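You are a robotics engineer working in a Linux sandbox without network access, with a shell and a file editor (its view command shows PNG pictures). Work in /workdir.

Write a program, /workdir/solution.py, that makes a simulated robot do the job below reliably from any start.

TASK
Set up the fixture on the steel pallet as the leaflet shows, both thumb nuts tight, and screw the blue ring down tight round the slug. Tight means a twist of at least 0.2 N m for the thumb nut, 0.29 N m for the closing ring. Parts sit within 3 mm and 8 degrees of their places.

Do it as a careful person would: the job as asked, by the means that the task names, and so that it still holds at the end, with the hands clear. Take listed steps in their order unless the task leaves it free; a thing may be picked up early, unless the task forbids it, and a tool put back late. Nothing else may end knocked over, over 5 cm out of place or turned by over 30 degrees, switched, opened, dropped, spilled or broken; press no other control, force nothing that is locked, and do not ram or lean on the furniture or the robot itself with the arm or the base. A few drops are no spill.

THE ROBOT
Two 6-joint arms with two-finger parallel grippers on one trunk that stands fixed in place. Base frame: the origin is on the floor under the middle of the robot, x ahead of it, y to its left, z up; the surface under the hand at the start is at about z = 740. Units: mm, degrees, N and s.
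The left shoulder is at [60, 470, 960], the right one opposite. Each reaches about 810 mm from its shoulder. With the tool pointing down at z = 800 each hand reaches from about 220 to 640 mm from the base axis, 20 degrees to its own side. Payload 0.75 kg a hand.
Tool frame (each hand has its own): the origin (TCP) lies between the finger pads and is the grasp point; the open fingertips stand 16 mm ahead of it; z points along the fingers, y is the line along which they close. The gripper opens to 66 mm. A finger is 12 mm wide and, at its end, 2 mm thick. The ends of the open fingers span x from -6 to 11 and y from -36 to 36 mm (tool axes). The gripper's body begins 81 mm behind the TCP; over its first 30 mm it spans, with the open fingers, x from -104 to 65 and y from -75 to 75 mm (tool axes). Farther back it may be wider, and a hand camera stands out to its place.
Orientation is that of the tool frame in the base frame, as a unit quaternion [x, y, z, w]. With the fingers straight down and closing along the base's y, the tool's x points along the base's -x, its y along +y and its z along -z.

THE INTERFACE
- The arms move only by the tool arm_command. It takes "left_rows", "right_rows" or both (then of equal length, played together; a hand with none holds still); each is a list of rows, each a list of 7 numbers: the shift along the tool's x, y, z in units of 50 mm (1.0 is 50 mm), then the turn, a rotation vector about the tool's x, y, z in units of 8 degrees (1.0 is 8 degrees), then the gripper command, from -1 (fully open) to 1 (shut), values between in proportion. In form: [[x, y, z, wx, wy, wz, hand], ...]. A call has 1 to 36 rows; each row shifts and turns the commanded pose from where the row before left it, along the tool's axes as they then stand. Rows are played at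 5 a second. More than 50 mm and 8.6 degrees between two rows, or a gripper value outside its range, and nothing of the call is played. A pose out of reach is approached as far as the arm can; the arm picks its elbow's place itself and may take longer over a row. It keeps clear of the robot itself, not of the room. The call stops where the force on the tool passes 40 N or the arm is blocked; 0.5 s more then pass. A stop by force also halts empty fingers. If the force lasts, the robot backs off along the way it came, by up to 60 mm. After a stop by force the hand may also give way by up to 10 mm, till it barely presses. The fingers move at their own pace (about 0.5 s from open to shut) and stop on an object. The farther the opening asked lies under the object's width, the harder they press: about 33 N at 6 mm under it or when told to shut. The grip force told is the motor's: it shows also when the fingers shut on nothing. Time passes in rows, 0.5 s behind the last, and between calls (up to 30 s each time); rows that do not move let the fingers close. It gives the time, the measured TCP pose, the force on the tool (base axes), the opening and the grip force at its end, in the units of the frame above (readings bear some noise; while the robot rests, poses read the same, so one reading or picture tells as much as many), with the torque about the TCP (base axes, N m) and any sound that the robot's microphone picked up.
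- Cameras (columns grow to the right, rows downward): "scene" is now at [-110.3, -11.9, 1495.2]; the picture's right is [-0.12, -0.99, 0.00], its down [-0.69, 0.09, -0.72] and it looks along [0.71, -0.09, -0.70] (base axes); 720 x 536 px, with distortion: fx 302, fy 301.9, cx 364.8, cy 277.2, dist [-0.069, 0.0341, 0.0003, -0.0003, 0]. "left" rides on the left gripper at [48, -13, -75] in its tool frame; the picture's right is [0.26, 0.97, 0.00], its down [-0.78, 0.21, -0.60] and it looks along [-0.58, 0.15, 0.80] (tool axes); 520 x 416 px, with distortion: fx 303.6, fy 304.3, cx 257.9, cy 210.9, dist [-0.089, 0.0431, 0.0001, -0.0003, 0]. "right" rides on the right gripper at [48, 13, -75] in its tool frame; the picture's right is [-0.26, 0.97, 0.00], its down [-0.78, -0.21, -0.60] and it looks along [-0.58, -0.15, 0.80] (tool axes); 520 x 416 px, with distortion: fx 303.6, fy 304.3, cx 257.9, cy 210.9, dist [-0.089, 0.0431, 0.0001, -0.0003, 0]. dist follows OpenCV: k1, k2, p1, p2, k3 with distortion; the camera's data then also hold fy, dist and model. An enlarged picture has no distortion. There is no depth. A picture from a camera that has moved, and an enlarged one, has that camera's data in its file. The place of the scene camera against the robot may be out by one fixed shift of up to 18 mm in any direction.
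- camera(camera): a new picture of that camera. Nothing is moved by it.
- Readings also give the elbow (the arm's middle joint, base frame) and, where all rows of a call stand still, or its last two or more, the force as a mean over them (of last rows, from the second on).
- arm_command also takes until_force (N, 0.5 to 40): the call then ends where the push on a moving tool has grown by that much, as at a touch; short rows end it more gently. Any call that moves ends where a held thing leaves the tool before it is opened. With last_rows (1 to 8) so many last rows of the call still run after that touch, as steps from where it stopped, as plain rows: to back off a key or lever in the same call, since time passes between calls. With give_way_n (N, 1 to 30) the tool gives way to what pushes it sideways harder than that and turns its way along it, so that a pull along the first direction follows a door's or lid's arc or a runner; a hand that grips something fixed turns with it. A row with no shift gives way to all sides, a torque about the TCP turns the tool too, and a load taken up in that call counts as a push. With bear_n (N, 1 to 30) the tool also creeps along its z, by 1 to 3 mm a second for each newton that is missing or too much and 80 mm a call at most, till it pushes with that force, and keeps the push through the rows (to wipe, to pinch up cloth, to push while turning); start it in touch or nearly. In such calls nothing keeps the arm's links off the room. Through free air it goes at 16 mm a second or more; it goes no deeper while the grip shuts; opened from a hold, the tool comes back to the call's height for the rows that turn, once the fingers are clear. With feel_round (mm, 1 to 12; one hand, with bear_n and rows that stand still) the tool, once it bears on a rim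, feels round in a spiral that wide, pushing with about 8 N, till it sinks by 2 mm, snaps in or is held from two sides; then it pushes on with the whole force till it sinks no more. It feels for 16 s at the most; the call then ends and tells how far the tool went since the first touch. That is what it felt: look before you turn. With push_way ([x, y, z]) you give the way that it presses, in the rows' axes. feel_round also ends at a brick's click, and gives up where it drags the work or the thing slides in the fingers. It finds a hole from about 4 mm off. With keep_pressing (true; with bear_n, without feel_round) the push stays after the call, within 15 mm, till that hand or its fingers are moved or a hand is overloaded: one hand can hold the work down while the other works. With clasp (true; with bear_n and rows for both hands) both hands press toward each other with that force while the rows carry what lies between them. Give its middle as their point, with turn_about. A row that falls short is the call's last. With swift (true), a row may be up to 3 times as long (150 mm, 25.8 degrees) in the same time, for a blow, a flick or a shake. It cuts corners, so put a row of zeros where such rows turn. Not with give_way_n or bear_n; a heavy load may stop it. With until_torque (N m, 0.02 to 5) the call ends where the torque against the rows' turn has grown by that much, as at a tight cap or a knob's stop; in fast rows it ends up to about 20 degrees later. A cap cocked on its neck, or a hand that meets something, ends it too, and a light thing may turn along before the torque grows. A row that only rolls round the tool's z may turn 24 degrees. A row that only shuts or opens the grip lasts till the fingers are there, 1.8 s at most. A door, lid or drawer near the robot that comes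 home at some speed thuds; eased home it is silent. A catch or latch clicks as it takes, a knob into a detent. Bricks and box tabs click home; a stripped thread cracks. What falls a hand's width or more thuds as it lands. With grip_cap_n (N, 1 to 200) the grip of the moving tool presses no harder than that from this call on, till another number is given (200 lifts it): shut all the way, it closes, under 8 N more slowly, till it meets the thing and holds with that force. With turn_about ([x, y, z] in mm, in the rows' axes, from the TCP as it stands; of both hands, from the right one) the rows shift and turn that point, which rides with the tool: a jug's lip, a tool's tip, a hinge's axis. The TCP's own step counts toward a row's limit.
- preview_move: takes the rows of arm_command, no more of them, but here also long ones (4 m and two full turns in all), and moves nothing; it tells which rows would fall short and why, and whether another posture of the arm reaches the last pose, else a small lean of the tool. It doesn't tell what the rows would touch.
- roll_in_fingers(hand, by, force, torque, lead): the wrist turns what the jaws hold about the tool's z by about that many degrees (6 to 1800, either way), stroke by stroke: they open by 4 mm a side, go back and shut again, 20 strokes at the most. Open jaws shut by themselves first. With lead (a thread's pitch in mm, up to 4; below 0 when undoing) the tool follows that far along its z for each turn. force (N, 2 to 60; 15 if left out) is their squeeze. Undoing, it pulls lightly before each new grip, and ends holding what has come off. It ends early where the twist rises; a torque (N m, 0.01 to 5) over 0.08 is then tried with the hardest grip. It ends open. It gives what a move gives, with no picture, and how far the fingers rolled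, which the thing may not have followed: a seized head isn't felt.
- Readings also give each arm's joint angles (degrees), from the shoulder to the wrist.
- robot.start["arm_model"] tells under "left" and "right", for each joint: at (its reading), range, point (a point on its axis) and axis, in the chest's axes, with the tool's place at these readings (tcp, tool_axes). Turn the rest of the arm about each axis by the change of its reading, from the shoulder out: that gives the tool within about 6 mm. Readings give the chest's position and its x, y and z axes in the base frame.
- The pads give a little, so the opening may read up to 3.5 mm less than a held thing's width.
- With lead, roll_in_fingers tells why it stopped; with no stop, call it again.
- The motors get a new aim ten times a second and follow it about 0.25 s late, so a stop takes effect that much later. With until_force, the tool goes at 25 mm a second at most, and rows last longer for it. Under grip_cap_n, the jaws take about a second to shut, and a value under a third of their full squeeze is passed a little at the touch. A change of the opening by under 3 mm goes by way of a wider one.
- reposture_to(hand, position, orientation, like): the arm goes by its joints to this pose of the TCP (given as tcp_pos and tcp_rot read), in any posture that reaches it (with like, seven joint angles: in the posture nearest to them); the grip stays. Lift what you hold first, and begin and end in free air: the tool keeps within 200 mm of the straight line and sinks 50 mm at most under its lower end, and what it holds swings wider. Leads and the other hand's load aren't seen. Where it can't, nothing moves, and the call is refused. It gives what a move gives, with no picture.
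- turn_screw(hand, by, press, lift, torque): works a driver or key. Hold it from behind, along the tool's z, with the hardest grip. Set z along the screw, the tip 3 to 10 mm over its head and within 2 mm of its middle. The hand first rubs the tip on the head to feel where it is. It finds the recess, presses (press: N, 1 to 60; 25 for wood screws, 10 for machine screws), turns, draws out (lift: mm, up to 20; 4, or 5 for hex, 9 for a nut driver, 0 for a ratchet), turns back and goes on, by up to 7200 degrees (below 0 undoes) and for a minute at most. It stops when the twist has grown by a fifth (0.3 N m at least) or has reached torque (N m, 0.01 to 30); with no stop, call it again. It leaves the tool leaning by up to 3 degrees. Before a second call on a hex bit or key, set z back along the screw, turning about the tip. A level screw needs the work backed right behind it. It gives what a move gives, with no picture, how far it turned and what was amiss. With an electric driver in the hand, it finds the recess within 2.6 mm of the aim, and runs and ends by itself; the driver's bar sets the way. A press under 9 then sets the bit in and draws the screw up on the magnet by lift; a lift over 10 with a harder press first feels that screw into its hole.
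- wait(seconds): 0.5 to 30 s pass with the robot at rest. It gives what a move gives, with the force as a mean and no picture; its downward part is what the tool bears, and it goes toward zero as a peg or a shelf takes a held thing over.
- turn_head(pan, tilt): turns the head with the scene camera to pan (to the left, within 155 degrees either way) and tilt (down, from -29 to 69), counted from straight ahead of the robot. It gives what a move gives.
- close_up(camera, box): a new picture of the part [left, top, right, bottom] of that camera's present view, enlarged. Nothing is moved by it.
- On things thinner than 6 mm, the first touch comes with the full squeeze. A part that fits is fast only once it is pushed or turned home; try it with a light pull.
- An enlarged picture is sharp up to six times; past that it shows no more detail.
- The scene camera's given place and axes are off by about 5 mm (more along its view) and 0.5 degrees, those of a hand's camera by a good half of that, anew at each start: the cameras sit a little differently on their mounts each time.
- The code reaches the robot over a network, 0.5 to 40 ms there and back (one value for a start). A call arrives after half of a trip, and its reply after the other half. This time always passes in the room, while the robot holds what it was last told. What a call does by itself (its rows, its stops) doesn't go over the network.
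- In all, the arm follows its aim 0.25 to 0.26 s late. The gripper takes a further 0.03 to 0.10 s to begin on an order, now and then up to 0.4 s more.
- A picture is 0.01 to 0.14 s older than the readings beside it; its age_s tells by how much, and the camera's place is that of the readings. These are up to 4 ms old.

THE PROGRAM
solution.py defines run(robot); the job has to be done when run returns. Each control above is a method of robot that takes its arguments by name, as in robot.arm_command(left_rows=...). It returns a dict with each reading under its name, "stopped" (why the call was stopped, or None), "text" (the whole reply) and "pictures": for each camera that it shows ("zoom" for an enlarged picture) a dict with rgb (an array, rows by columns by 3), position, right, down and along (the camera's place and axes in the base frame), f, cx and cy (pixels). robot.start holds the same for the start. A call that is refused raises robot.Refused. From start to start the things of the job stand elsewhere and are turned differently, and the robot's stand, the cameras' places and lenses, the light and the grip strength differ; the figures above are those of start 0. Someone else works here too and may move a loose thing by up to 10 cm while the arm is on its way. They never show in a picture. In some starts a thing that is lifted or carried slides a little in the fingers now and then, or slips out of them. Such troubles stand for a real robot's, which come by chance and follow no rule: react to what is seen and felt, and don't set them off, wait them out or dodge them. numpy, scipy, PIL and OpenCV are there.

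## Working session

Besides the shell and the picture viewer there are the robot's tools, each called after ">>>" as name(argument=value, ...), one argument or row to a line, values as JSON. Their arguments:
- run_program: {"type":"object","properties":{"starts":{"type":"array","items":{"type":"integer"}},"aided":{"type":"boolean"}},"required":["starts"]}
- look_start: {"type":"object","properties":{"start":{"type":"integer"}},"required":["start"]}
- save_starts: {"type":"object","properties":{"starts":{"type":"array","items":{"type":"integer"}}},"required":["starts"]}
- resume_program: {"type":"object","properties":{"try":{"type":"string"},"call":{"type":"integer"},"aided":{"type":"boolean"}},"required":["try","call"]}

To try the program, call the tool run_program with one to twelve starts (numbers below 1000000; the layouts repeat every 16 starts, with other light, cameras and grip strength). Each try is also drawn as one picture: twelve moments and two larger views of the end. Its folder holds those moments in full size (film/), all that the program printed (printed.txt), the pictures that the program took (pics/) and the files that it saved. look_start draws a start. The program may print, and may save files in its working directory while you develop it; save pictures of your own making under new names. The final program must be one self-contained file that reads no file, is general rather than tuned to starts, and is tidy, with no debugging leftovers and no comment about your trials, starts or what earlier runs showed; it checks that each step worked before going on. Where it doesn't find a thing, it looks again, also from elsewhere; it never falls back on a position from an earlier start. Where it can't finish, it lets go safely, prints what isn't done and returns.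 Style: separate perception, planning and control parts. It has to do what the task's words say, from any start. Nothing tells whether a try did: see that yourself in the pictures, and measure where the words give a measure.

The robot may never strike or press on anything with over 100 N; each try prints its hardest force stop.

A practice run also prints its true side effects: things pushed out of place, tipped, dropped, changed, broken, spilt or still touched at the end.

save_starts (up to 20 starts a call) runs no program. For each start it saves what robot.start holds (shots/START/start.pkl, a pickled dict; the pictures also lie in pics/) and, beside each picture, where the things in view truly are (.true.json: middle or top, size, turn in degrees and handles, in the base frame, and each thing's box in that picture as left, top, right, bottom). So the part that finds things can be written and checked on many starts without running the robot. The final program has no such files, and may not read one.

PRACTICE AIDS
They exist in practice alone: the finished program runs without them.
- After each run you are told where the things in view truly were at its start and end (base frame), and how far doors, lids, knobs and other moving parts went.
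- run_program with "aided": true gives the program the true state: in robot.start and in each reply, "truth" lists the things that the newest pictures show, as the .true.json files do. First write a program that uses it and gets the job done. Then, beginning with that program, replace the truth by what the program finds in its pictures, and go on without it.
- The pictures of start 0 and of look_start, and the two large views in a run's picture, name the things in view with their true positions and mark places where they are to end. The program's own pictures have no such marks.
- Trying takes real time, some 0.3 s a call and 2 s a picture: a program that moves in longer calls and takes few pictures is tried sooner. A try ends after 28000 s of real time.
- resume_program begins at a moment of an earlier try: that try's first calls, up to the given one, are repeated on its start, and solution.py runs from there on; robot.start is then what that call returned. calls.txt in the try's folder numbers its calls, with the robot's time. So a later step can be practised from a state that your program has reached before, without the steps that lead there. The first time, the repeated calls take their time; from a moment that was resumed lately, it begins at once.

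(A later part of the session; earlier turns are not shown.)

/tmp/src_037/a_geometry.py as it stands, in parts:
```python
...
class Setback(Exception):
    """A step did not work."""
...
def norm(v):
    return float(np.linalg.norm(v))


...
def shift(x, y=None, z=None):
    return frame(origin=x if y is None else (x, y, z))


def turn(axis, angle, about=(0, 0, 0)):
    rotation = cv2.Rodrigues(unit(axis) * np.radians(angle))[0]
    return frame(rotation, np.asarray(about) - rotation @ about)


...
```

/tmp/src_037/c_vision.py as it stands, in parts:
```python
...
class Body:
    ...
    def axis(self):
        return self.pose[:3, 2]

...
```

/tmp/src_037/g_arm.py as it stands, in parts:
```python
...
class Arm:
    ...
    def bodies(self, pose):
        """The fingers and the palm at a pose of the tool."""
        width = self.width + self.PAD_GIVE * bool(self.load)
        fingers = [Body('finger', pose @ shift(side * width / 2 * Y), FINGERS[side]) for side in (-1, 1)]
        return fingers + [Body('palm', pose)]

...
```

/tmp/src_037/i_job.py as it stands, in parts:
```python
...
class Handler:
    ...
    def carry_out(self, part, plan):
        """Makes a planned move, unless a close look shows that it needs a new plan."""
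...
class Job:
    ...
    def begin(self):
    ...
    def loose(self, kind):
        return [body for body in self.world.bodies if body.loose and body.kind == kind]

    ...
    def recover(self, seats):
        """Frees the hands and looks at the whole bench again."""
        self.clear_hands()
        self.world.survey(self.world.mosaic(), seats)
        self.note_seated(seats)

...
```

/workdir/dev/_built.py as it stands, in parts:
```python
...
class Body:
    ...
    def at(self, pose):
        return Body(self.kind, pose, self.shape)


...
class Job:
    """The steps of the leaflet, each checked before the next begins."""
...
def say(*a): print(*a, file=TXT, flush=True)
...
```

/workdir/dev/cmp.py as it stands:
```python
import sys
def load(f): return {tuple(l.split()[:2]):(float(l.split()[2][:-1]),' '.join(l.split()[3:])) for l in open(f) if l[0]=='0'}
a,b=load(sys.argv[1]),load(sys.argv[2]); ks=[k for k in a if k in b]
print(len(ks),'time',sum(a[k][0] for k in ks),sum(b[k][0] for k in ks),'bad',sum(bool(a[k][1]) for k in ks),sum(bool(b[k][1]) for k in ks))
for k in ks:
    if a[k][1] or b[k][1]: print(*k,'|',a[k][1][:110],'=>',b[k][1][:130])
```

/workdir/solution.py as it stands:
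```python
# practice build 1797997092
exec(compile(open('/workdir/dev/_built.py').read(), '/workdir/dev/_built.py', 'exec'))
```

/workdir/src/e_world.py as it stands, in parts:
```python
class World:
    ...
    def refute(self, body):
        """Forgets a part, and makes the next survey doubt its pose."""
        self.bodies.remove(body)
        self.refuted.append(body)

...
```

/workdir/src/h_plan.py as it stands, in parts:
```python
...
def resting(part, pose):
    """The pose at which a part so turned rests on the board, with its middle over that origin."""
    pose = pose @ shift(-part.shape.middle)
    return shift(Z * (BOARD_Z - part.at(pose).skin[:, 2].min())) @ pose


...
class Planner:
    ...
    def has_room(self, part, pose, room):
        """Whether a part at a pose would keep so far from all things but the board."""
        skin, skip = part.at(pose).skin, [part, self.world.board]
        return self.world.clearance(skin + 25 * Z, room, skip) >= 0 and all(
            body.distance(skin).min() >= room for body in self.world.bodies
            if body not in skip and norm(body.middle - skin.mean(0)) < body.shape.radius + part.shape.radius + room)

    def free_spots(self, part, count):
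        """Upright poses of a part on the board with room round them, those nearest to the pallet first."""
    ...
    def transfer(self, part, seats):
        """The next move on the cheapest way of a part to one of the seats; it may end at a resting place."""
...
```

View /workdir/v/a.png

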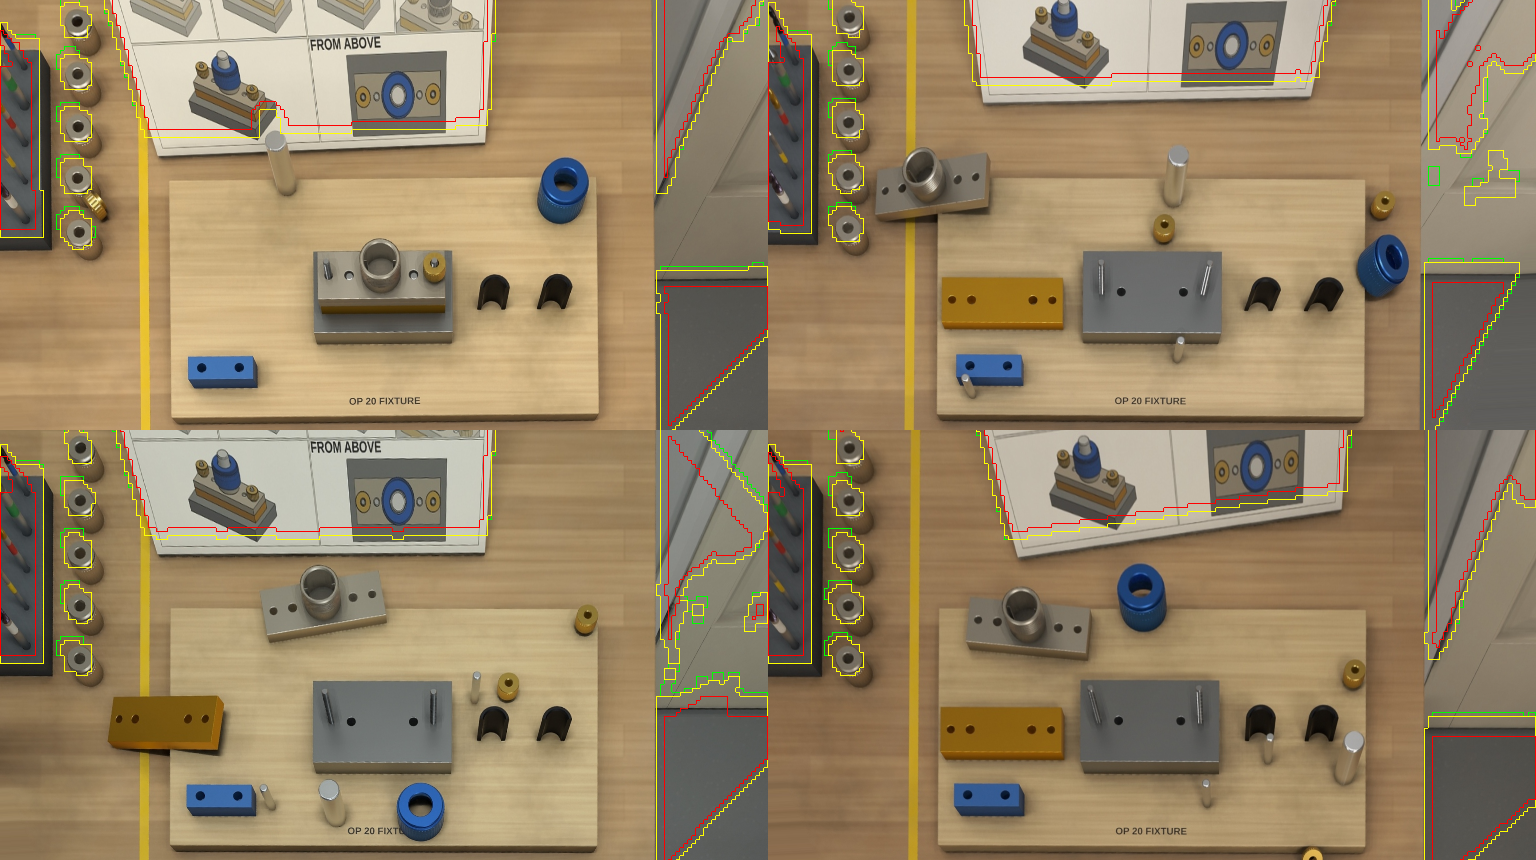

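```bash
cd /workdir/dev; cat e15.py; cat hooks.py | head -120; export OPENBLAS_NUM_THREADS=1
(nohup python3 t36.py 0 2 024 025 026 027 030 > /tmp/r4a.txt 2>&1 &) ; (nohup python3 t36.py 1 2 024 025 026 027 030 > /tmp/r4b.txt 2>&1 &)
```

```text
# put a jaw hollow-down with the robot, then let the normal planner bring it upright
TIME_CAP = 1300
class Fake:
    def __init__(s, pose): s.pose, s.hover = pose, 18
def put_odd(job, part, stance, rnd):
    H = job.handler; P = H.planner
    for it in range(4):
        spots = P.free_spots(part, 20); rnd.shuffle(spots)
        poses = [shift(9 * Z) @ resting(part, spot @ turn(Z, yaw) @ stance) for spot in spots[:3] for yaw in range(int(rnd.uniform(0, 30)), 360, 30)]
        search = Search(P, part, [Fake(p) for p in poses if P.has_room(part, p, 5)]); plan = search.solve()
        if plan.arm is None:
            plan = search.solve('upright', [spot @ turn(Z, yaw) for spot in spots[:10] for yaw in range(0, 360, 45)])
        if plan.arm is None: continue
        last = plan.seat is not None; plan.seat = None
        say('ODD', part.kind, plan.arm.side, plan.grasp.lean, last)
        if not last: H.carry_out(part, plan); continue
        arm = plan.arm
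        if not H.approach(part, plan): H.lift(arm, 45); continue
        H.pick(arm, part, plan.grasp); H.travel(arm, shift(15 * Z) @ plan.end @ inverse(arm.hold)); arm.move(plan.end @ inverse(arm.hold), 8); H.release(arm)
        return True
def work(self):
    self.begin(); rnd = np.random.default_rng(int(os.getcwd().split('start')[-1])); P = self.handler.planner
    for kind, stance in (('jaw', turn(X, 90)),) * 4:
        try:
            parts = [p for p in self.loose(kind) if p.axis[2] > 0.95]
            if not parts: break
            part = parts[int(rnd.integers(len(parts)))]
            if not put_odd(self, part, stance, rnd): say('FAILED to place', kind); continue
        except Setback as e: say('SETBACK odd', e)
        self.world.bodies.remove(part) if part in self.world.bodies else 0
        trouble = True; checked = False
        for it in range(12):
            try:
                if trouble: self.recover([])
                trouble = False
                odd = [p for p in self.loose(kind) if p.axis[2] < 0.95]
                if not odd:
                    if it == 0 or checked: say('BORNE', 1.0 + it); break
                    checked = trouble = True; continue
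                checked = False
                spot = P.free_spots(odd[0], 1)[0]
                plan = P.transfer(odd[0], [Fake(spot @ turn(Z, yaw)) for yaw in (0, 180)])
                if plan.arm is None: self.world.refute(odd[0]); raise Setback('no plan')
                say('PLAN', kind, plan.arm.side, f'cost {plan.cost:.2f} lean {plan.grasp.lean} depth {plan.grasp.depth} seat {bool(plan.seat)}', odd[0].middle, plan.start[:3, 1], plan.start[:3, 2], plan.end[:3, 3], plan.end[:3, 1])
                plan.seat = None
                self.handler.carry_out(odd[0], plan)
            except Setback as e: say('SETBACK', e); trouble = True; checked = False
        else: say('FAILED', kind)
Job.work = work


# ---------------- dev hooks
import pickle, time, os, sys
np.set_printoptions(precision=2, suppress=True, linewidth=200)
TXT = open('log.txt', 'w'); REC = []; NCALL = [0]; T0 = time.time()
def say(*a): print(*a, file=TXT, flush=True)
def dtw(t): return np.r_[t[:3], np.degrees(t[3:])]
TN = {'steel pallet':'pallet','dowel pin':'pin','riser plate':'riser','chuck body':'chuck','soft jaw':'jaw','slim aluminium slug':'slug','thumb nut':'nut','closing ring':'ring'}
TRUTH = []; OFF = [None]
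def terr(b, since, w):
    ts = [t for n, t in TRUTH if n >= since and TN[t['name']] == b.kind]
    if OFF[0] is None:
        ps = [t for n, t in TRUTH if TN[t['name']] == 'pallet']
        if ps: OFF[0] = np.array(ps[-1]['centre']) - w.pallet.middle
    if not ts or OFF[0] is None: return ''
    t = min(ts, key=lambda t: norm(t['centre'] - b.middle - OFF[0])); e = b.middle + OFF[0] - t['centre']; a = angle_between(b.axis, Z)
    da = min(abs(a - t['tilt']), abs(180 - a - t['tilt']))
    return f"!{e.round(0).astype(int)}t{a:.0f}/{t['tilt']}" if norm(e) > 2.5 or da > 3 else ''
TIME_CAP = 1600
class Spy:
    def __init__(s, r): s.r = r; s.start = r.start; s.Refused = r.Refused; s.t = s.t0 = r.start.get('t', 0)
    def __getattr__(s, n):
        def f(**kw):
            if s.t - s.t0 > TIME_CAP: raise RuntimeError('dev time cap')
            r = getattr(s.r, n)(**kw); NCALL[0] += 1; s.t = r.get('t', s.t)
            for t in r.get('truth') or []:
                if t['name'] in TN: TRUTH.append((NCALL[0], t))
            if n not in ('close_up',):
                REC.append((n, kw, {k: v for k, v in r.items() if k not in ('pictures', 'truth')}))
                if r.get('stopped') or n not in ('arm_command', 'turn_head') or 'ound' in r['text'] or 'heard' in r['text']:
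                    say('   CALL', NCALL[0], n, {k: v for k, v in kw.items() if 'rows' not in k}, '|', ' / '.join(l for l in r['text'].split('\n') if not l.startswith(('left_', 'right_', 'chest', 'head', 'truth')))[:500])
            return r
        return f
def _draw(view, bodies, others, k=1):
    im = np.ascontiguousarray(cv2.resize(view.rgb[..., ::-1], None, fx=k, fy=k))
    for b in bodies:
        t = Trace(view, b, others)
        if len(t):
            t.match(0.3, 1.2)
            for p, s in zip(t.pixels, t.strength):
                cv2.circle(im, tuple(int(x) for x in ((p + .5) * k - .5) * 16), 14, (0, 255, 0) if s > 0.25 else (0, 0, 255), -1, cv2.LINE_AA, 4)
    return im
class _P(pickle.Pickler):
    light = False
    def persistent_id(s, o):
        if isinstance(o, type) and globals().get(o.__name__) is o and o.__name__ not in ('Rotation',): return ('class', o.__name__)
        if isinstance(o, Shape):
            for k, v in SHAPES.items():
                if v is o: return ('shape', k)
        if isinstance(o, View): o._maps = {}; o.__dict__.pop('edges', None); o._padded = (None, None)
        if s.light and isinstance(o, Link): return ('link', json.dumps({k: v for k, v in o.reading.items() if 'width' in k}))
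def dumps(o, light):
    import io
    f = io.BytesIO(); p = _P(f); p.light = light; p.dump(o); return f.getvalue()
import json
_look = World.look; NLOOK = [0]; LOOKS = []
def look(self, arm, focus, *a, **kw):
    since = NCALL[0] + 1; t = time.process_time(); before = arm.pose; hold = arm.hold; snap = dumps((self.bodies, arm, self.scene_pose), True)
    s = _look(self, arm, focus, *a, **kw); NLOOK[0] += 1; t = time.process_time() - t
    say(f'   look{NLOOK[0]} c{NCALL[0]} t{self.link.robot.t:.0f}', arm.side[0], 'd', dtw(twist_to(before, arm.pose)).round(1), f'q{s.quality(s.things):.2f}',
        ' '.join(f'{b.kind}{s.share(b):.2f}{terr(b, since, self)}' for b in s.things + [arm.load] * bool(arm.load) if norm(b.middle - focus) < 45 or b is arm.load),
        *(('hold', dtw(twist_to(hold, arm.hold)).round(1)) if arm.load else ()), f'{t:.1f}s')
    ims = [_draw(v, s.things + s.gripper[:2] + [arm.load] * bool(arm.load), s.others) for v in s.views + s.overhead]
    cv2.imwrite(f'look{NLOOK[0]:03d}.jpg', np.hstack([cv2.resize(i, (int(i.shape[1] * 417 / i.shape[0]), 417), interpolation=cv2.INTER_AREA) for i in ims]), [cv2.IMWRITE_JPEG_QUALITY, 88])
    pickle.dump(dict(call=NCALL[0], snap=snap, focus=focus, n=len(s.views), pose=arm.pose, kw={k: (self.bodies.index(v) if isinstance(v, Body) else v) for k, v in kw.items()},
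                     views=[(cv2.imencode('.jpg', v.rgb, [cv2.IMWRITE_JPEG_QUALITY, 97])[1], v.f, v.centre) for v in s.views + s.overhead]), open(f'look{NLOOK[0]:03d}.pkl', 'wb'))
    return s
World.look = look
_survey = World.survey; NSURV = [0]
def survey(self, view, seats=()):
    t = time.process_time(); since = NCALL[0] - 12; _survey(self, view, seats); NSURV[0] += 1
    say(f'SURVEY{NSURV[0]} c{NCALL[0]} {time.process_time() - t:.0f}s', ' '.join(f'{b.kind}{b.seen:.2f}{terr(b, since, self)}' for b in self.bodies if b.loose or b.kind in ('holder', 'pallet')), 'missing', self.missing())
    cv2.imwrite(f'survey{NSURV[0]}.jpg', _draw(view, self.bodies, self.bodies)); cv2.imwrite(f'survey{NSURV[0]}_raw.jpg', view.rgb[..., ::-1], [cv2.IMWRITE_JPEG_QUALITY, 97])
    pickle.dump((view.f, view.centre, view.pose, [(b.kind, b.pose, b.loose) for b in self.bodies], [t for n, t in TRUTH if n >= since]), open(f'survey{NSURV[0]}.pkl', 'wb'))
World.survey = survey
_complete = Job.complete
def complete(self, seats):
    checkpoint(seats[0].kind, self); _complete(self, seats)
if os.environ.get('X') is None: Job.STEPS_PER_GROUP = 10
Job.complete = complete
_follow = Arm.follow; MOVES = []
def follow(self, path, *a, **kw):
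    q0 = self.q
    r = _follow(self, path, *a, **kw)
    MOVES.append((self.side, q0, np.array(path), self.q, kw))
    if VERBOSE: say(f'      go c{NCALL[0]} n{len(path)}', 'dq', path[-1] - q0, 'err', self.q - path[-1], 'mm', twist_to(self.chain.forward(path[-1]), self.chain.forward(self.q))[:3], 'F', self.link.reading[self.side + '_contact_force'])
    return r
Arm.follow = follow
VERBOSE = False
def checkpoint(name, obj):
    link = obj.link; robot = link.robot; link.robot = None
    open(f'ck_{name}_{NCALL[0]}.pkl', 'wb').write(dumps((obj, {k: v for k, v in robot.start.items() if k != 'truth'}, NCALL[0]), False))
    link.robot = robot; say('CHECKPOINT', name, NCALL[0])
def restore(path, robot):
    class U(pickle.Unpickler):
        def persistent_load(s, p): return globals()[p[1]] if p[0] == 'class' else SHAPES[p[1]]
    obj, start, NCALL[0] = U(open(path, 'rb')).load()
    obj.link.robot = robot; robot.start = start
    return obj
def run(robot):
    import traceback
    try: main(Spy(robot))
    except Exception: say(traceback.format_exc()); print(traceback.format_exc()[-600:])
    finally:
        pickle.dump(dict(rec=REC, truth=TRUTH, moves=MOVES), open('log.pkl', 'wb')); print('real', round(time.time() - T0), 'cpu', round(time.process_time()))
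```

```bash
cd /workdir/dev; cat > e16.py <<'E'
# lay round parts against the pallet with the robot, then let the normal planner bring them upright
TIME_CAP = 1500
class Fake:
    def __init__(s, pose): s.pose, s.hover = pose, 18
RAD = dict(pin=5, slug=12.5, nut=13, ring=29)
def by_wall(job, part, rnd):
    w = job.world; out = []
    for k, sg in ((0, 1), (0, -1), (1, 1), (1, -1)):
        for u in (-0.5, 0, 0.5):
            half = np.array([84.9, 49.9]); p = np.zeros(3); p[k] = sg * (half[k] + RAD[part.kind] + 1.5); p[1 - k] = u * half[1 - k]
            for flip in (0, 180):
                pose = resting(part, w.pallet.pose @ shift(p) @ turn(Z, 90 * k + flip) @ turn(X, -90))
                if job.handler.planner.has_room(part, pose, 0.5): out.append(pose)
    return out
def move(job, part, poses, tag):
    H = job.handler; plan = H.planner.transfer(part, [Fake(p) for p in poses])
    if plan.arm is None: job.world.refute(part); raise Setback('no plan')
    last = plan.seat is not None; plan.seat = None
    say('PLAN', tag, part.kind, plan.arm.side, f'cost {plan.cost:.2f} w{plan.grasp.width} lean {plan.grasp.lean} depth {plan.grasp.depth} seat {last}', part.middle, plan.start[:3, 2], plan.end[:3, 3], plan.end[:3, 2])
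    before = part.middle
    H.carry_out(part, plan)
    return last and norm(part.middle - part.at(plan.end).middle) < 8
def work(self):
    self.begin(); s = int(os.getcwd().split('start')[-1]); rnd = np.random.default_rng(s); P = self.handler.planner
    kinds = ['pin', 'nut', 'slug', 'ring']; kinds = kinds[s % 4:] + kinds[:s % 4]
    for kind in kinds[:3]:
        trouble = False; spot = None
        for it in range(7):
            try:
                if trouble: self.recover([])
                trouble = False
                part = max(self.loose(kind), key=lambda p: -abs(abs(p.axis[2]) - 0.0) - 0.001 * norm(p.middle - self.world.pallet.middle))
                if move(self, part, by_wall(self, part, rnd), 'LAY'): spot = part.middle; break
            except (Setback, ValueError) as e: say('SETBACK odd', e); trouble = True
        if spot is None: say('FAILED to place', kind); continue
        self.world.bodies.remove(part); trouble = True; checked = False
        for it in range(10):
            try:
                if trouble: self.recover([])
                trouble = False
                odd = [p for p in self.loose(kind) if abs(p.axis[2]) < 0.5]
                if not odd:
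                    if it == 0 or checked: say('BORNE', kind, 1.0 + it); break
                    checked = trouble = True; continue
                checked = False
                move(self, odd[0], P.free_spots(odd[0], 3), 'GET')
            except Setback as e: say('SETBACK', e); trouble = True; checked = False
        else: say('FAILED', kind)
Job.work = work
E
cat build.py; sleep 420; cat /tmp/r4a.txt /tmp/r4b.txt | wc -l
```

```text
import sys,glob,time
src=''.join(open(f).read() for f in sorted(glob.glob('/workdir/src/[a-z]_*.py')))
if len(sys.argv)>1:
    src="import os\nos.environ['OPENBLAS_NUM_THREADS']='1'\n"+src+'\n_run = globals().get("run")\ndef main(robot): _run(robot)\n'+open('/workdir/dev/hooks.py').read()+''.join(open(f'/workdir/dev/{a}.py').read() for a in sys.argv[1:] if a!='-')
    open('/workdir/dev/_built.py','w').write(src)
    src=f"# practice build {time.time():.0f}\nexec(compile(open('/workdir/dev/_built.py').read(), '/workdir/dev/_built.py', 'exec'))\n"
else:
    src=''.join(l for l in src.splitlines(True) if not l.lstrip().startswith('say(') and not l.rstrip().endswith('# dev'))
open('/workdir/solution.py','w').write(src)
72
```

```bash
cd /workdir/dev; while pgrep -f t36.py >/dev/null; do sleep 5; done; cat /tmp/r4a.txt /tmp/r4b.txt > /tmp/r4.txt; python3 cmp.py /tmp/r3.txt /tmp/r4.txt
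```

```text
139 time 1419.0 1265.0 bad 20 20
025_start32 6 | missing ['jaw'] => missing ['jaw']
030_start65 5 | jaw0.92[ 7. -4. 5.]t85/90@[477.0, -159.0, 766.0] => jaw0.92[ 7. -4. 5.]t85/90@[477.0, -159.0, 766.0]
024_start18 2 | nut0.54[-17. 7. 18.]t48/45@[622.0, -308.0, 751.0] => nut0.54[-17. 7. 18.]t48/45@[622.0, -308.0, 751.0]
025_start36 6 | missing ['ring'] => missing ['ring']
025_start36 8 | missing ['ring'] => missing ['ring']
025_start36 10 | missing ['ring'] => missing ['ring']
025_start36 12 | missing ['ring'] => missing ['ring']
025_start36 14 | missing ['ring'] => missing ['ring']
025_start36 16 | missing ['ring'] => missing ['ring']
025_start36 18 | missing ['ring'] => missing ['ring']
026_start40 2 | pin0.56[-12. 1. 15.]t0/0@[450.0, -62.0, 784.0] => pin0.56[-12. 1. 15.]t0/0@[450.0, -62.0, 784.0]
027_start52 3 | missing ['ring'] => missing ['ring']
027_start52 5 | missing ['ring'] => missing ['ring']
027_start52 7 | missing ['ring'] => missing ['ring']
027_start52 9 | missing ['ring'] => missing ['ring']
027_start52 11 | missing ['ring'] => missing ['ring']
027_start52 13 | missing ['ring'] => missing ['ring']
027_start52 15 | missing ['ring'] => missing ['ring']
027_start52 17 | missing ['ring'] => missing ['ring']
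027_start52 19 | missing ['ring'] => missing ['ring']
```

```bash
cd /workdir; python3 dev/build.py e16; python3 -c "compile(open('/workdir/dev/_built.py').read(),'x','exec')"; free -m | head -2
```

```text
               total        used        free      shared  buff/cache   available
Mem:            3984         419        3412          13         433        3565
```

>>> run_program(
  starts=[176,177,178,179,180,181,182,187],
  aided=true,
)

```text
start 176: the program ran to its end; ended at 551 s after 314 calls; force stops 0; side effects: none; picture: runs/038_start176/film.png
truly, at the start (base frame, mm): dowel pin middle [330.0, -83.0, 778.0], turned 179.0 degrees; dowel pin middle [284.0, 174.0, 778.0], turned 12.0 degrees; riser plate middle [395.0, 135.0, 765.0], turned -90.0 degrees; chuck body middle [541.0, 228.0, 775.0], turned -93.0 degrees; soft jaw middle [400.0, -185.0, 777.0], turned -90.0 degrees; soft jaw middle [400.0, -260.0, 777.0], turned -90.0 degrees; slim aluminium slug middle [534.0, -77.0, 787.0], turned 17.0 degrees; thumb nut middle [533.0, -345.0, 748.0], turned 95.0 degrees; thumb nut middle [487.0, -65.0, 766.0], turned 14.0 degrees; closing ring middle [445.0, -339.0, 765.0], turned 173.0 degrees; steel pallet middle [400.0, -50.0, 792.0], turned -90.0 degrees; fixture kit board middle [410.0, -50.0, 759.0], turned -90.0 degrees; knurled collet nut middle [490.0, 330.0, 752.0], turned 90.0 degrees; knurled collet nut middle [556.0, 330.0, 752.0], turned 90.0 degrees; white banded end mill middle [509.0, 399.0, 781.0], turned -90.0 degrees; yellow banded spot drill middle [557.0, 399.0, 781.0], turned -90.0 degrees
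truly, at the end (base frame, mm): dowel pin middle [308.0, -110.0, 778.0], turned -170.0 degrees; dowel pin middle [284.0, 174.0, 778.0], turned 12.0 degrees; riser plate middle [395.0, 135.0, 765.0], turned -90.0 degrees; chuck body middle [541.0, 229.0, 774.0], turned -93.0 degrees; soft jaw middle [400.0, -185.0, 777.0], turned -90.0 degrees; soft jaw middle [400.0, -260.0, 777.0], turned -90.0 degrees; slim aluminium slug middle [311.0, 11.0, 787.0], turned 69.0 degrees; thumb nut middle [533.0, -345.0, 748.0], turned 95.0 degrees; thumb nut middle [311.0, -168.0, 766.0], turned -162.0 degrees; closing ring middle [445.0, -344.0, 765.0], turned 173.0 degrees; white banded end mill middle [509.0, 399.0, 781.0], turned -90.0 degrees; yellow collet middle [509.0, 451.0, 760.0], turned -90.0 degrees; yellow banded spot drill middle [557.0, 399.0, 781.0], turned -90.0 degrees; knurled collet nut middle [490.0, 330.0, 752.0], turned 90.0 degrees; blue collet middle [557.0, 451.0, 760.0], turned -90.0 degrees; red banded ball mill middle [605.0, 399.0, 781.0], turned -90.0 degrees
Not done: a dowel pin is not in place; a dowel pin is not in place; the riser is not in place; the chuck body is not in place; a thumb nut is not in place; a thumb nut is not in place; a soft jaw is not in place; a soft jaw is not in place; the slug is not in place; the ring is not in place.
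real 811 cpu 189

start 177: the program ran to its end; ended at 498 s after 283 calls; force stops 0; side effects: none; picture: runs/038_start177/film.png
truly, at the start (base frame, mm): dowel pin middle [369.0, -3.0, 778.0], turned -20.0 degrees; dowel pin middle [320.0, -109.0, 778.0], turned -105.0 degrees; riser plate middle [459.0, 202.0, 765.0], turned -99.0 degrees; chuck body middle [554.0, 88.0, 776.0], turned 96.0 degrees; soft jaw middle [450.0, -135.0, 777.0], turned -90.0 degrees; soft jaw middle [450.0, -210.0, 777.0], turned -90.0 degrees; slim aluminium slug middle [276.0, 36.0, 753.0], turned -91.0 degrees; thumb nut middle [327.0, -219.0, 766.0], turned -82.0 degrees; thumb nut middle [489.0, -199.0, 766.0], turned -169.0 degrees; closing ring middle [584.0, -204.0, 773.0], turned 154.0 degrees; steel pallet middle [450.0, 0.0, 792.0], turned -90.0 degrees; fixture kit board middle [460.0, 0.0, 759.0], turned -90.0 degrees; knurled collet nut middle [540.0, 380.0, 752.0], turned 90.0 degrees
truly, at the end (base frame, mm): dowel pin middle [369.0, -3.0, 778.0], turned -20.0 degrees; dowel pin middle [320.0, -109.0, 778.0], turned -105.0 degrees; riser plate middle [459.0, 202.0, 765.0], turned -99.0 degrees; chuck body middle [554.0, 88.0, 776.0], turned 96.0 degrees; soft jaw middle [450.0, -135.0, 777.0], turned -90.0 degrees; soft jaw middle [450.0, -210.0, 777.0], turned -90.0 degrees; slim aluminium slug middle [359.0, 40.0, 787.0], turned 176.0 degrees; thumb nut middle [327.0, -219.0, 766.0], turned -82.0 degrees; thumb nut middle [360.0, 101.0, 766.0], turned 76.0 degrees; closing ring middle [380.0, -138.0, 773.0], turned 19.0 degrees; white banded end mill middle [559.0, 449.0, 781.0], turned -90.0 degrees; yellow collet middle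 [559.0, 501.0, 760.0], turned -90.0 degrees; knurled collet nut middle [540.0, 380.0, 752.0], turned 90.0 degrees; yellow banded spot drill middle [607.0, 449.0, 781.0], turned -90.0 degrees; blue collet middle [607.0, 501.0, 760.0], turned -90.0 degrees; knurled collet nut middle [606.0, 380.0, 752.0], turned 90.0 degrees
Not done: a dowel pin is not in place; a dowel pin is not in place; the riser is not in place; the chuck body is not in place; a thumb nut is not in place; a thumb nut is not in place; a soft jaw is not in place; a soft jaw is not in place; the slug is not in place; the ring is not in place.
real 757 cpu 172

start 178: the program ran to its end; ended at 499 s after 300 calls; force stops 0; side effects: none; picture: runs/038_start178/film.png
truly, at the start (base frame, mm): dowel pin middle [347.0, -24.0, 778.0], turned 150.0 degrees; dowel pin middle [380.0, -202.0, 778.0], turned 134.0 degrees; riser plate middle [450.0, 164.0, 765.0], turned -78.0 degrees; chuck body middle [582.0, 219.0, 776.0], turned 178.0 degrees; soft jaw middle [450.0, -185.0, 777.0], turned -90.0 degrees; soft jaw middle [450.0, -260.0, 777.0], turned -90.0 degrees; slim aluminium slug middle [411.0, -353.0, 752.0], turned 0.0 degrees; thumb nut middle [333.0, -337.0, 748.0], turned -134.0 degrees; thumb nut middle [622.0, -308.0, 751.0], turned -49.0 degrees; closing ring middle [315.0, -172.0, 773.0], turned -106.0 degrees; steel pallet middle [450.0, -50.0, 792.0], turned -90.0 degrees; fixture kit board middle [460.0, -50.0, 759.0], turned -90.0 degrees; knurled collet nut middle [540.0, 330.0, 752.0], turned 90.0 degrees; knurled collet nut middle [606.0, 330.0, 752.0], turned 90.0 degrees
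truly, at the end (base frame, mm): dowel pin middle [361.0, -110.0, 778.0], turned -43.0 degrees; dowel pin middle [380.0, -202.0, 778.0], turned 134.0 degrees; riser plate middle [450.0, 164.0, 765.0], turned -78.0 degrees; chuck body middle [582.0, 219.0, 776.0], turned 178.0 degrees; soft jaw middle [450.0, -185.0, 777.0], turned -90.0 degrees; soft jaw middle [450.0, -260.0, 777.0], turned -90.0 degrees; slim aluminium slug middle [540.0, -49.0, 787.0], turned 71.0 degrees; thumb nut middle [333.0, -337.0, 748.0], turned -134.0 degrees; thumb nut middle [622.0, -308.0, 751.0], turned -50.0 degrees; closing ring middle [521.0, -189.0, 773.0], turned 101.0 degrees; white banded end mill middle [559.0, 399.0, 781.0], turned -90.0 degrees; yellow collet middle [559.0, 451.0, 760.0], turned -90.0 degrees; knurled collet nut middle [540.0, 330.0, 752.0], turned 90.0 degrees; yellow banded spot drill middle [607.0, 399.0, 781.0], turned -90.0 degrees; blue collet middle [607.0, 451.0, 760.0], turned -90.0 degrees; knurled collet nut middle [606.0, 330.0, 752.0], turned 90.0 degrees
Not done: a dowel pin is not in place; a dowel pin is not in place; the riser is not in place; the chuck body is not in place; a thumb nut is not in place; a thumb nut is not in place; a soft jaw is not in place; a soft jaw is not in place; the slug is not in place; the ring is not in place.
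real 740 cpu 175

start 179: the program ran to its end; ended at 456 s after 262 calls; force stops 0; side effects: none; picture: runs/038_start179/film.png
truly, at the start (base frame, mm): dowel pin middle [308.0, 190.0, 778.0], turned 180.0 degrees; dowel pin middle [443.0, -64.0, 778.0], turned 172.0 degrees; riser plate middle [409.0, 323.0, 765.0], turned -99.0 degrees; chuck body middle [555.0, 125.0, 776.0], turned -80.0 degrees; soft jaw middle [400.0, -85.0, 777.0], turned -90.0 degrees; soft jaw middle [400.0, -160.0, 777.0], turned -90.0 degrees; slim aluminium slug middle [295.0, 109.0, 787.0], turned -135.0 degrees; thumb nut middle [536.0, -202.0, 766.0], turned 107.0 degrees; thumb nut middle [452.0, -105.0, 766.0], turned 51.0 degrees; closing ring middle [294.0, 3.0, 773.0], turned -180.0 degrees; knurled collet nut middle [490.0, 430.0, 752.0], turned 90.0 degrees; white banded end mill middle [509.0, 499.0, 781.0], turned -90.0 degrees; knurled collet nut middle [556.0, 430.0, 752.0], turned 90.0 degrees; steel pallet middle [400.0, 50.0, 792.0], turned -90.0 degrees; yellow banded spot drill middle [557.0, 499.0, 781.0], turned -90.0 degrees; fixture kit board middle [410.0, 50.0, 759.0], turned -90.0 degrees
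truly, at the end (base frame, mm): dowel pin middle [308.0, 190.0, 778.0], turned 180.0 degrees; dowel pin middle [310.0, 149.0, 778.0], turned 111.0 degrees; riser plate middle [409.0, 323.0, 764.0], turned -99.0 degrees; chuck body middle [555.0, 125.0, 776.0], turned -80.0 degrees; soft jaw middle [400.0, -85.0, 777.0], turned -90.0 degrees; soft jaw middle [400.0, -160.0, 777.0], turned -90.0 degrees; slim aluminium slug middle [295.0, 109.0, 787.0], turned -135.0 degrees; thumb nut middle [536.0, -202.0, 766.0], turned 107.0 degrees; thumb nut middle [490.0, 49.0, 766.0], turned -176.0 degrees; closing ring middle [330.0, -89.0, 773.0], turned 4.0 degrees; white banded end mill middle [509.0, 499.0, 781.0], turned -90.0 degrees; knurled collet nut middle [490.0, 430.0, 752.0], turned 90.0 degrees; yellow collet middle [509.0, 551.0, 760.0], turned -90.0 degrees; yellow banded spot drill middle [557.0, 499.0, 781.0], turned -90.0 degrees; knurled collet nut middle [556.0, 430.0, 752.0], turned 90.0 degrees; blue collet middle [557.0, 551.0, 760.0], turned -90.0 degrees
Not done: a dowel pin is not in place; a dowel pin is not in place; the riser is not in place; the chuck body is not in place; a thumb nut is not in place; a thumb nut is not in place; a soft jaw is not in place; a soft jaw is not in place; the slug is not in place; the ring is not in place.
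real 714 cpu 150

start 180: the program ran to its end; ended at 528 s after 310 calls; force stops 0; side effects: none; picture: runs/038_start180/film.png
truly, at the start (base frame, mm): dowel pin middle [412.0, 249.0, 778.0], turned 80.0 degrees; dowel pin middle [333.0, 281.0, 778.0], turned 109.0 degrees; riser plate middle [507.0, 227.0, 765.0], turned -84.0 degrees; chuck body middle [635.0, 161.0, 768.0], turned 94.0 degrees; soft jaw middle [450.0, -85.0, 777.0], turned -90.0 degrees; soft jaw middle [450.0, -160.0, 777.0], turned -90.0 degrees; slim aluminium slug middle [397.0, 165.0, 787.0], turned -135.0 degrees; thumb nut middle [605.0, -49.0, 766.0], turned 146.0 degrees; thumb nut middle [446.0, -240.0, 748.0], turned -163.0 degrees; closing ring middle [529.0, -202.0, 773.0], turned -160.0 degrees; steel pallet middle [450.0, 50.0, 792.0], turned -90.0 degrees; fixture kit board middle [460.0, 50.0, 759.0], turned -90.0 degrees
truly, at the end (base frame, mm): dowel pin middle [360.0, 110.0, 778.0], turned -91.0 degrees; dowel pin middle [333.0, 281.0, 778.0], turned 109.0 degrees; riser plate middle [507.0, 227.0, 765.0], turned -84.0 degrees; chuck body middle [635.0, 161.0, 768.0], turned 94.0 degrees; soft jaw middle [450.0, -85.0, 777.0], turned -90.0 degrees; soft jaw middle [450.0, -160.0, 777.0], turned -90.0 degrees; slim aluminium slug middle [359.0, 171.0, 787.0], turned -150.0 degrees; thumb nut middle [360.0, -69.0, 766.0], turned 64.0 degrees; thumb nut middle [446.0, -240.0, 748.0], turned -163.0 degrees; closing ring middle [529.0, -202.0, 773.0], turned -160.0 degrees; white banded end mill middle [559.0, 499.0, 781.0], turned -90.0 degrees; knurled collet nut middle [540.0, 430.0, 752.0], turned 90.0 degrees; yellow collet middle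 [559.0, 551.0, 760.0], turned -90.0 degrees; yellow banded spot drill middle [607.0, 499.0, 781.0], turned -90.0 degrees; knurled collet nut middle [606.0, 430.0, 752.0], turned 90.0 degrees; blue collet middle [607.0, 551.0, 760.0], turned -90.0 degrees
Not done: a dowel pin is not in place; a dowel pin is not in place; the riser is not in place; the chuck body is not in place; a thumb nut is not in place; a thumb nut is not in place; a soft jaw is not in place; a soft jaw is not in place; the slug is not in place; the ring is not in place.
real 803 cpu 180

start 181: the program ran to its end; ended at 468 s after 278 calls; force stops 0; side effects: none; picture: runs/038_start181/film.png
truly, at the start (base frame, mm): dowel pin middle [362.0, 30.0, 778.0], turned -169.0 degrees; dowel pin middle [417.0, -46.0, 778.0], turned 78.0 degrees; riser plate middle [445.0, 285.0, 765.0], turned -90.0 degrees; chuck body middle [577.0, 253.0, 776.0], turned 85.0 degrees; soft jaw middle [450.0, -35.0, 777.0], turned -90.0 degrees; soft jaw middle [450.0, -110.0, 777.0], turned -90.0 degrees; slim aluminium slug middle [399.0, -142.0, 787.0], turned -51.0 degrees; thumb nut middle [299.0, -103.0, 752.0], turned 42.0 degrees; thumb nut middle [518.0, -152.0, 766.0], turned -25.0 degrees; closing ring middle [608.0, 111.0, 773.0], turned 152.0 degrees; steel pallet middle [450.0, 100.0, 792.0], turned -90.0 degrees; fixture kit board middle [460.0, 100.0, 759.0], turned -90.0 degrees; knurled collet nut middle [540.0, 480.0, 752.0], turned 90.0 degrees
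truly, at the end (base frame, mm): dowel pin middle [362.0, 30.0, 778.0], turned -169.0 degrees; dowel pin middle [417.0, -46.0, 778.0], turned 78.0 degrees; riser plate middle [445.0, 285.0, 765.0], turned -90.0 degrees; chuck body middle [577.0, 253.0, 776.0], turned 85.0 degrees; soft jaw middle [450.0, -35.0, 777.0], turned -90.0 degrees; soft jaw middle [450.0, -110.0, 777.0], turned -90.0 degrees; slim aluminium slug middle [359.0, 220.0, 787.0], turned 129.0 degrees; thumb nut middle [360.0, 160.0, 766.0], turned -77.0 degrees; thumb nut middle [518.0, -152.0, 766.0], turned -25.0 degrees; closing ring middle [360.0, -41.0, 773.0], turned 166.0 degrees; white banded end mill middle [559.0, 549.0, 781.0], turned -90.0 degrees; knurled collet nut middle [540.0, 480.0, 752.0], turned 90.0 degrees; yellow collet middle [559.0, 601.0, 760.0], turned -90.0 degrees; yellow banded spot drill middle [607.0, 549.0, 781.0], turned -90.0 degrees; knurled collet nut middle [606.0, 480.0, 752.0], turned 90.0 degrees; blue collet middle [607.0, 601.0, 760.0], turned -90.0 degrees
Not done: a dowel pin is not in place; a dowel pin is not in place; the riser is not in place; the chuck body is not in place; a thumb nut is not in place; a thumb nut is not in place; a soft jaw is not in place; a soft jaw is not in place; the slug is not in place; the ring is not in place.
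real 722 cpu 148

start 182: the program ran to its end; ended at 492 s after 286 calls; force stops 0; side effects: none; picture: runs/038_start182/film.png
truly, at the start (base frame, mm): dowel pin middle [286.0, 112.0, 778.0], turned 42.0 degrees; dowel pin middle [304.0, 58.0, 778.0], turned 28.0 degrees; riser plate middle [395.0, 135.0, 765.0], turned -90.0 degrees; chuck body middle [550.0, 54.0, 776.0], turned 78.0 degrees; soft jaw middle [400.0, -185.0, 777.0], turned -90.0 degrees; soft jaw middle [400.0, -260.0, 777.0], turned -90.0 degrees; slim aluminium slug middle [577.0, -174.0, 769.0], turned -46.0 degrees; thumb nut middle [304.0, -135.0, 766.0], turned 148.0 degrees; thumb nut middle [337.0, -307.0, 766.0], turned -104.0 degrees; closing ring middle [576.0, -75.0, 767.0], turned 103.0 degrees; steel pallet middle [400.0, -50.0, 792.0], turned -90.0 degrees; fixture kit board middle [410.0, -50.0, 759.0], turned -90.0 degrees; fixture leaflet middle [745.0, -114.0, 873.0], turned -89.0 degrees
truly, at the end (base frame, mm): dowel pin middle [286.0, 112.0, 778.0], turned 42.0 degrees; dowel pin middle [350.0, -169.0, 778.0], turned 149.0 degrees; riser plate middle [395.0, 135.0, 765.0], turned -90.0 degrees; chuck body middle [550.0, 54.0, 776.0], turned 78.0 degrees; soft jaw middle [399.0, -186.0, 777.0], turned -83.0 degrees; soft jaw middle [400.0, -260.0, 777.0], turned -90.0 degrees; slim aluminium slug middle [488.0, -49.0, 787.0], turned -43.0 degrees; thumb nut middle [304.0, -135.0, 766.0], turned 148.0 degrees; thumb nut middle [337.0, -307.0, 766.0], turned -104.0 degrees; closing ring middle [469.0, -189.0, 773.0], turned -169.0 degrees; white banded end mill middle [509.0, 399.0, 781.0], turned -90.0 degrees; yellow collet middle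 [509.0, 451.0, 760.0], turned -90.0 degrees; yellow banded spot drill middle [557.0, 399.0, 781.0], turned -90.0 degrees; knurled collet nut middle [490.0, 330.0, 752.0], turned 90.0 degrees; blue collet middle [557.0, 451.0, 760.0], turned -90.0 degrees; red banded ball mill middle [605.0, 399.0, 781.0], turned -90.0 degrees
Not done: a dowel pin is not in place; a dowel pin is not in place; the riser is not in place; the chuck body is not in place; a thumb nut is not in place; a thumb nut is not in place; a soft jaw is not in place; a soft jaw is not in place; the slug is not in place; the ring is not in place.
real 778 cpu 172

start 187: the program ran to its end; ended at 437 s after 239 calls; force stops 0; side effects: none; picture: runs/038_start187/film.png
truly, at the start (base frame, mm): dowel pin middle [550.0, 166.0, 778.0], turned 25.0 degrees; dowel pin middle [504.0, 190.0, 778.0], turned 34.0 degrees; riser plate middle [379.0, 387.0, 765.0], turned 98.0 degrees; chuck body middle [544.0, 379.0, 776.0], turned -132.0 degrees; soft jaw middle [400.0, 15.0, 777.0], turned -90.0 degrees; soft jaw middle [400.0, -60.0, 777.0], turned -90.0 degrees; slim aluminium slug middle [365.0, 19.0, 787.0], turned -89.0 degrees; thumb nut middle [241.0, -79.0, 748.0], turned -178.0 degrees; thumb nut middle [451.0, -81.0, 766.0], turned -120.0 degrees; closing ring middle [511.0, -10.0, 773.0], turned 105.0 degrees; steel pallet middle [400.0, 150.0, 792.0], turned -90.0 degrees; fixture kit board middle [410.0, 150.0, 759.0], turned -90.0 degrees; fixture leaflet middle [728.0, 60.0, 873.0], turned -96.0 degrees
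truly, at the end (base frame, mm): dowel pin middle [550.0, 166.0, 778.0], turned 25.0 degrees; dowel pin middle [310.0, 151.0, 778.0], turned -124.0 degrees; riser plate middle [379.0, 387.0, 765.0], turned 98.0 degrees; chuck body middle [544.0, 379.0, 776.0], turned -132.0 degrees; soft jaw middle [400.0, 15.0, 777.0], turned -90.0 degrees; soft jaw middle [400.0, -60.0, 777.0], turned -90.0 degrees; slim aluminium slug middle [365.0, 19.0, 787.0], turned -89.0 degrees; thumb nut middle [241.0, -79.0, 748.0], turned -178.0 degrees; thumb nut middle [310.0, 209.0, 766.0], turned 179.0 degrees; closing ring middle [424.0, 267.0, 787.0], turned 90.0 degrees; knurled collet nut middle [490.0, 530.0, 752.0], turned 90.0 degrees; white banded end mill middle [509.0, 599.0, 781.0], turned -90.0 degrees; yellow banded spot drill middle [557.0, 599.0, 781.0], turned -90.0 degrees; knurled collet nut middle [556.0, 530.0, 752.0], turned 90.0 degrees; yellow collet middle [509.0, 651.0, 760.0], turned -90.0 degrees; red banded ball mill middle [605.0, 599.0, 781.0], turned -90.0 degrees
Not done: a dowel pin is not in place; a dowel pin is not in place; the riser is not in place; the chuck body is not in place; a thumb nut is not in place; a thumb nut is not in place; a soft jaw is not in place; a soft jaw is not in place; the slug is not in place; the ring is not in place.
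real 724 cpu 167
```

```bash
cd /workdir; for d in runs/038_start*; do echo "== $d"; grep -E "^(PLAN GET|SETBACK|BORNE|FAILED|Traceback)|SURVEY.*(!|missing \['.)|stopped|blocked" $d/log.txt | sed -E 's/ +/ /g' | awk '{ if ($1=="PLAN") printf "%s ", $3":"$4":"$6":"$7; else print substr($0,1,170)}'; done
```

```text
== runs/038_start176
pin:right:12.12:w40.0 pin:right:5.16:w10.0 BORNE pin 4.0
nut:right:9.47:w17.0 nut:right:4.07:w26.0 BORNE nut 4.0
slug:right:9.30:w58.0 slug:right:3.80:w25.0 BORNE slug 4.0
== runs/038_start177
nut:left:9.92:w17.0 nut:left:9.90:w17.0 nut:left:4.30:w26.0 BORNE nut 5.0
SURVEY4 c175 13s pallet0.87 holder0.95 riser0.90 chuck0.82 pin0.82 pin0.52 nut0.73 ring0.74 slug0.64![ 0 -2 1]t93/90 jaw0.84 jaw0.77 nut0.76 missing []
slug:left:9.89:w58.0 slug:left:4.32:w25.0 BORNE slug 4.0
ring:right:10.38:w30.0 ring:right:4.27:w58.0 BORNE ring 4.0
== runs/038_start178
SURVEY1 c18 16s pallet0.93 holder0.95 riser0.90 chuck0.82![-3 1 -1]t0/0 ring0.74 slug0.80 jaw0.80 jaw0.71 nut0.76![ 3 -1 0]t0/0 nut0.62 pin0.84 pin0.83 missing []
SETBACK odd the slug is not where it was
SURVEY2 c52 9s pallet0.93 holder0.95 riser0.90 chuck0.82![-3 1 -1]t0/0 ring0.74 jaw0.80 nut0.76![ 3 -1 0]t0/0 pin0.84 pin0.83 slug0.84 jaw0.73 nut0.59 missing []
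SURVEY3 c99 5s pallet0.93 holder0.95 riser0.90 chuck0.82![-3 1 -1]t0/0 ring0.74 jaw0.80 nut0.76![ 3 -1 0]t0/0 pin0.84 pin0.83 jaw0.73 nut0.59 slug0.78 missing []
slug:right:9.24:w58.0 slug:right:3.60:w25.0 SURVEY4 c146 0s pallet0.93 holder0.95 riser0.90 chuck0.82![-2 1 -1]t0/0 ring0.74 jaw0.80 nut0.76![ 3 -1 0]t0/0 pin0.84 pin0.83 jaw0.73 nut0.59![2 2 0]t42/46 slug0.78 miss
BORNE slug 4.0
SURVEY5 c173 8s pallet0.93 holder0.95 riser0.90 chuck0.82![-2 1 -1]t0/0 jaw0.80 nut0.76![ 3 -1 0]t0/0 pin0.84 pin0.83 jaw0.73 nut0.59![2 2 0]t42/45 slug0.78 ring0.83 miss
ring:right:4.06:w58.0 SURVEY6 c201 2s pallet0.93 holder0.95 riser0.90 jaw0.80 nut0.76![ 3 -1 0]t0/0 pin0.84 pin0.83 jaw0.73 nut0.59![2 2 0]t42/45 slug0.78 chuck0.82![-3 1 -1]t0/0 ring0.73 miss
BORNE ring 3.0
SURVEY7 c247 11s pallet0.93 holder0.95 riser0.90 nut0.76![ 3 -1 0]t0/0 pin0.84 jaw0.73 slug0.78 chuck0.82![-3 1 -1]t0/0 ring0.73 jaw0.81 nut0.54![-15 9 18]t49/45 pin0.71!
pin:right:11.92:w40.0 pin:right:12.15:w40.0 pin:right:5.51:w10.0 SURVEY8 c300 2s pallet0.93 holder0.95 riser0.90 nut0.76![ 3 -1 0]t0/0 pin0.84 chuck0.82![-3 1 -1]t0/0 ring0.73 jaw0.81 nut0.54![-15 9 18]t49/45 pin0.71 slug0.73 jaw0.74 m
BORNE pin 5.0
== runs/038_start179
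ring:right:4.48:w58.0 BORNE ring 3.0
pin:left:12.19:w40.0 pin:left:5.53:w10.0 BORNE pin 4.0
SURVEY6 c215 5s pallet0.93 holder0.92 slug0.71 jaw0.87 nut0.77 pin0.84 ring0.73 riser0.88 jaw0.83 pin0.66 chuck0.85 nut0.75![-4 0 0]t88/92 missing []
nut:left:10.19:w17.0 nut:left:4.91:w26.0 BORNE nut 4.0
== runs/038_start180
SURVEY2 c66 12s pallet0.92 holder0.94 riser0.92 ring0.79 slug0.70 jaw0.85 jaw0.87 nut0.76 chuck0.82 nut0.80 pin0.62 pin0.62![-3 -1 0]t87/90 missing []
pin:right:11.32:w40.0 pin:right:11.41:w40.0 pin:left:5.37:w10.0 BORNE pin 5.0
nut:right:10.46:w17.0 nut:right:4.74:w26.0 BORNE nut 4.0
slug:right:9.31:w58.0 slug:right:3.30:w25.0 BORNE slug 4.0
== runs/038_start181
nut:left:9.24:w17.0 nut:left:3.97:w26.0 BORNE nut 4.0
SURVEY4 c165 8s pallet0.92 holder0.98 riser0.94 jaw0.85 nut0.81 pin0.73 pin0.59 chuck0.85 ring0.77 nut0.69 jaw0.83 slug0.60![-8 2 6]t90/90 missing []
slug:left:8.68:w25.0 slug:right:9.46:w58.0 slug:left:3.68:w25.0 BORNE slug 5.0
ring:left:4.86:w58.0 BORNE ring 3.0
== runs/038_start182
slug:right:9.22:w58.0 slug:right:3.88:w25.0 BORNE slug 4.0
ring:right:6.74:w58.0 ring:right:5.95:w58.0 BORNE ring 4.0
SURVEY6 c218 8s pallet0.94 holder0.93 chuck0.87 nut0.76 nut0.73 pin0.73 riser0.94 slug0.68 ring0.72 jaw0.77 jaw0.78 pin0.60![-5 -3 4]t69/90 missing []
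pin:right:5.52:w10.0 pin:right:19.66:w40.0 pin:right:5.48:w10.0 pin:right:6.21:w10.0 BORNE pin 6.0
== runs/038_start187
SURVEY1 c18 13s pallet0.85 holder0.96 riser0.91 chuck0.81 ring0.74 slug0.64 jaw0.84 jaw0.85![ 0 -1 1]t172/0 nut0.75 nut0.72 pin0.73 pin0.79 missing []
SURVEY2 c45 6s pallet0.85 holder0.96 riser0.91 chuck0.81 slug0.64 jaw0.84 jaw0.85![ 0 -1 1]t172/0 nut0.75 pin0.73 pin0.79 ring0.67![ 0 2 -5]t157/90 nut0.73 missing []
BORNE ring 1.0
SURVEY3 c91 11s pallet0.85 holder0.96 riser0.91 chuck0.81 slug0.64 jaw0.85 nut0.75 pin0.79 ring0.69![ 0 2 -5]t157/90 jaw0.84 nut0.72 pin0.63![-2 -1 2]t97/90 missing []
pin:left:12.69:w40.0 pin:left:12.62:w40.0 pin:left:5.43:w10.0 SURVEY4 c143 7s pallet0.85 holder0.96 chuck0.81 slug0.64 jaw0.85 nut0.75 pin0.79 jaw0.84 nut0.72 pin0.63 riser0.90 ring0.64![ 2 1 -2]t29/90 missing []
BORNE pin 5.0
SURVEY5 c190 6s pallet0.85 holder0.96 slug0.64 jaw0.85 nut0.75 pin0.79 jaw0.84 pin0.63 riser0.90 ring0.64![ 2 1 -2]t29/90 chuck0.81 nut0.69 missing []
nut:left:10.21:w17.0 nut:left:4.15:w26.0 SURVEY6 c239 1s pallet0.85 holder0.96 slug0.64 jaw0.85 nut0.75 pin0.79 jaw0.84 pin0.63 riser0.90 ring0.64![ 1 0 -1]t30/90 chuck0.81 nut0.75 missing []
BORNE nut 4.0
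```

```bash
cd /workdir; cp -r src /tmp/src_038; python3 dev/build.py e13
```

```text
(no output)
```

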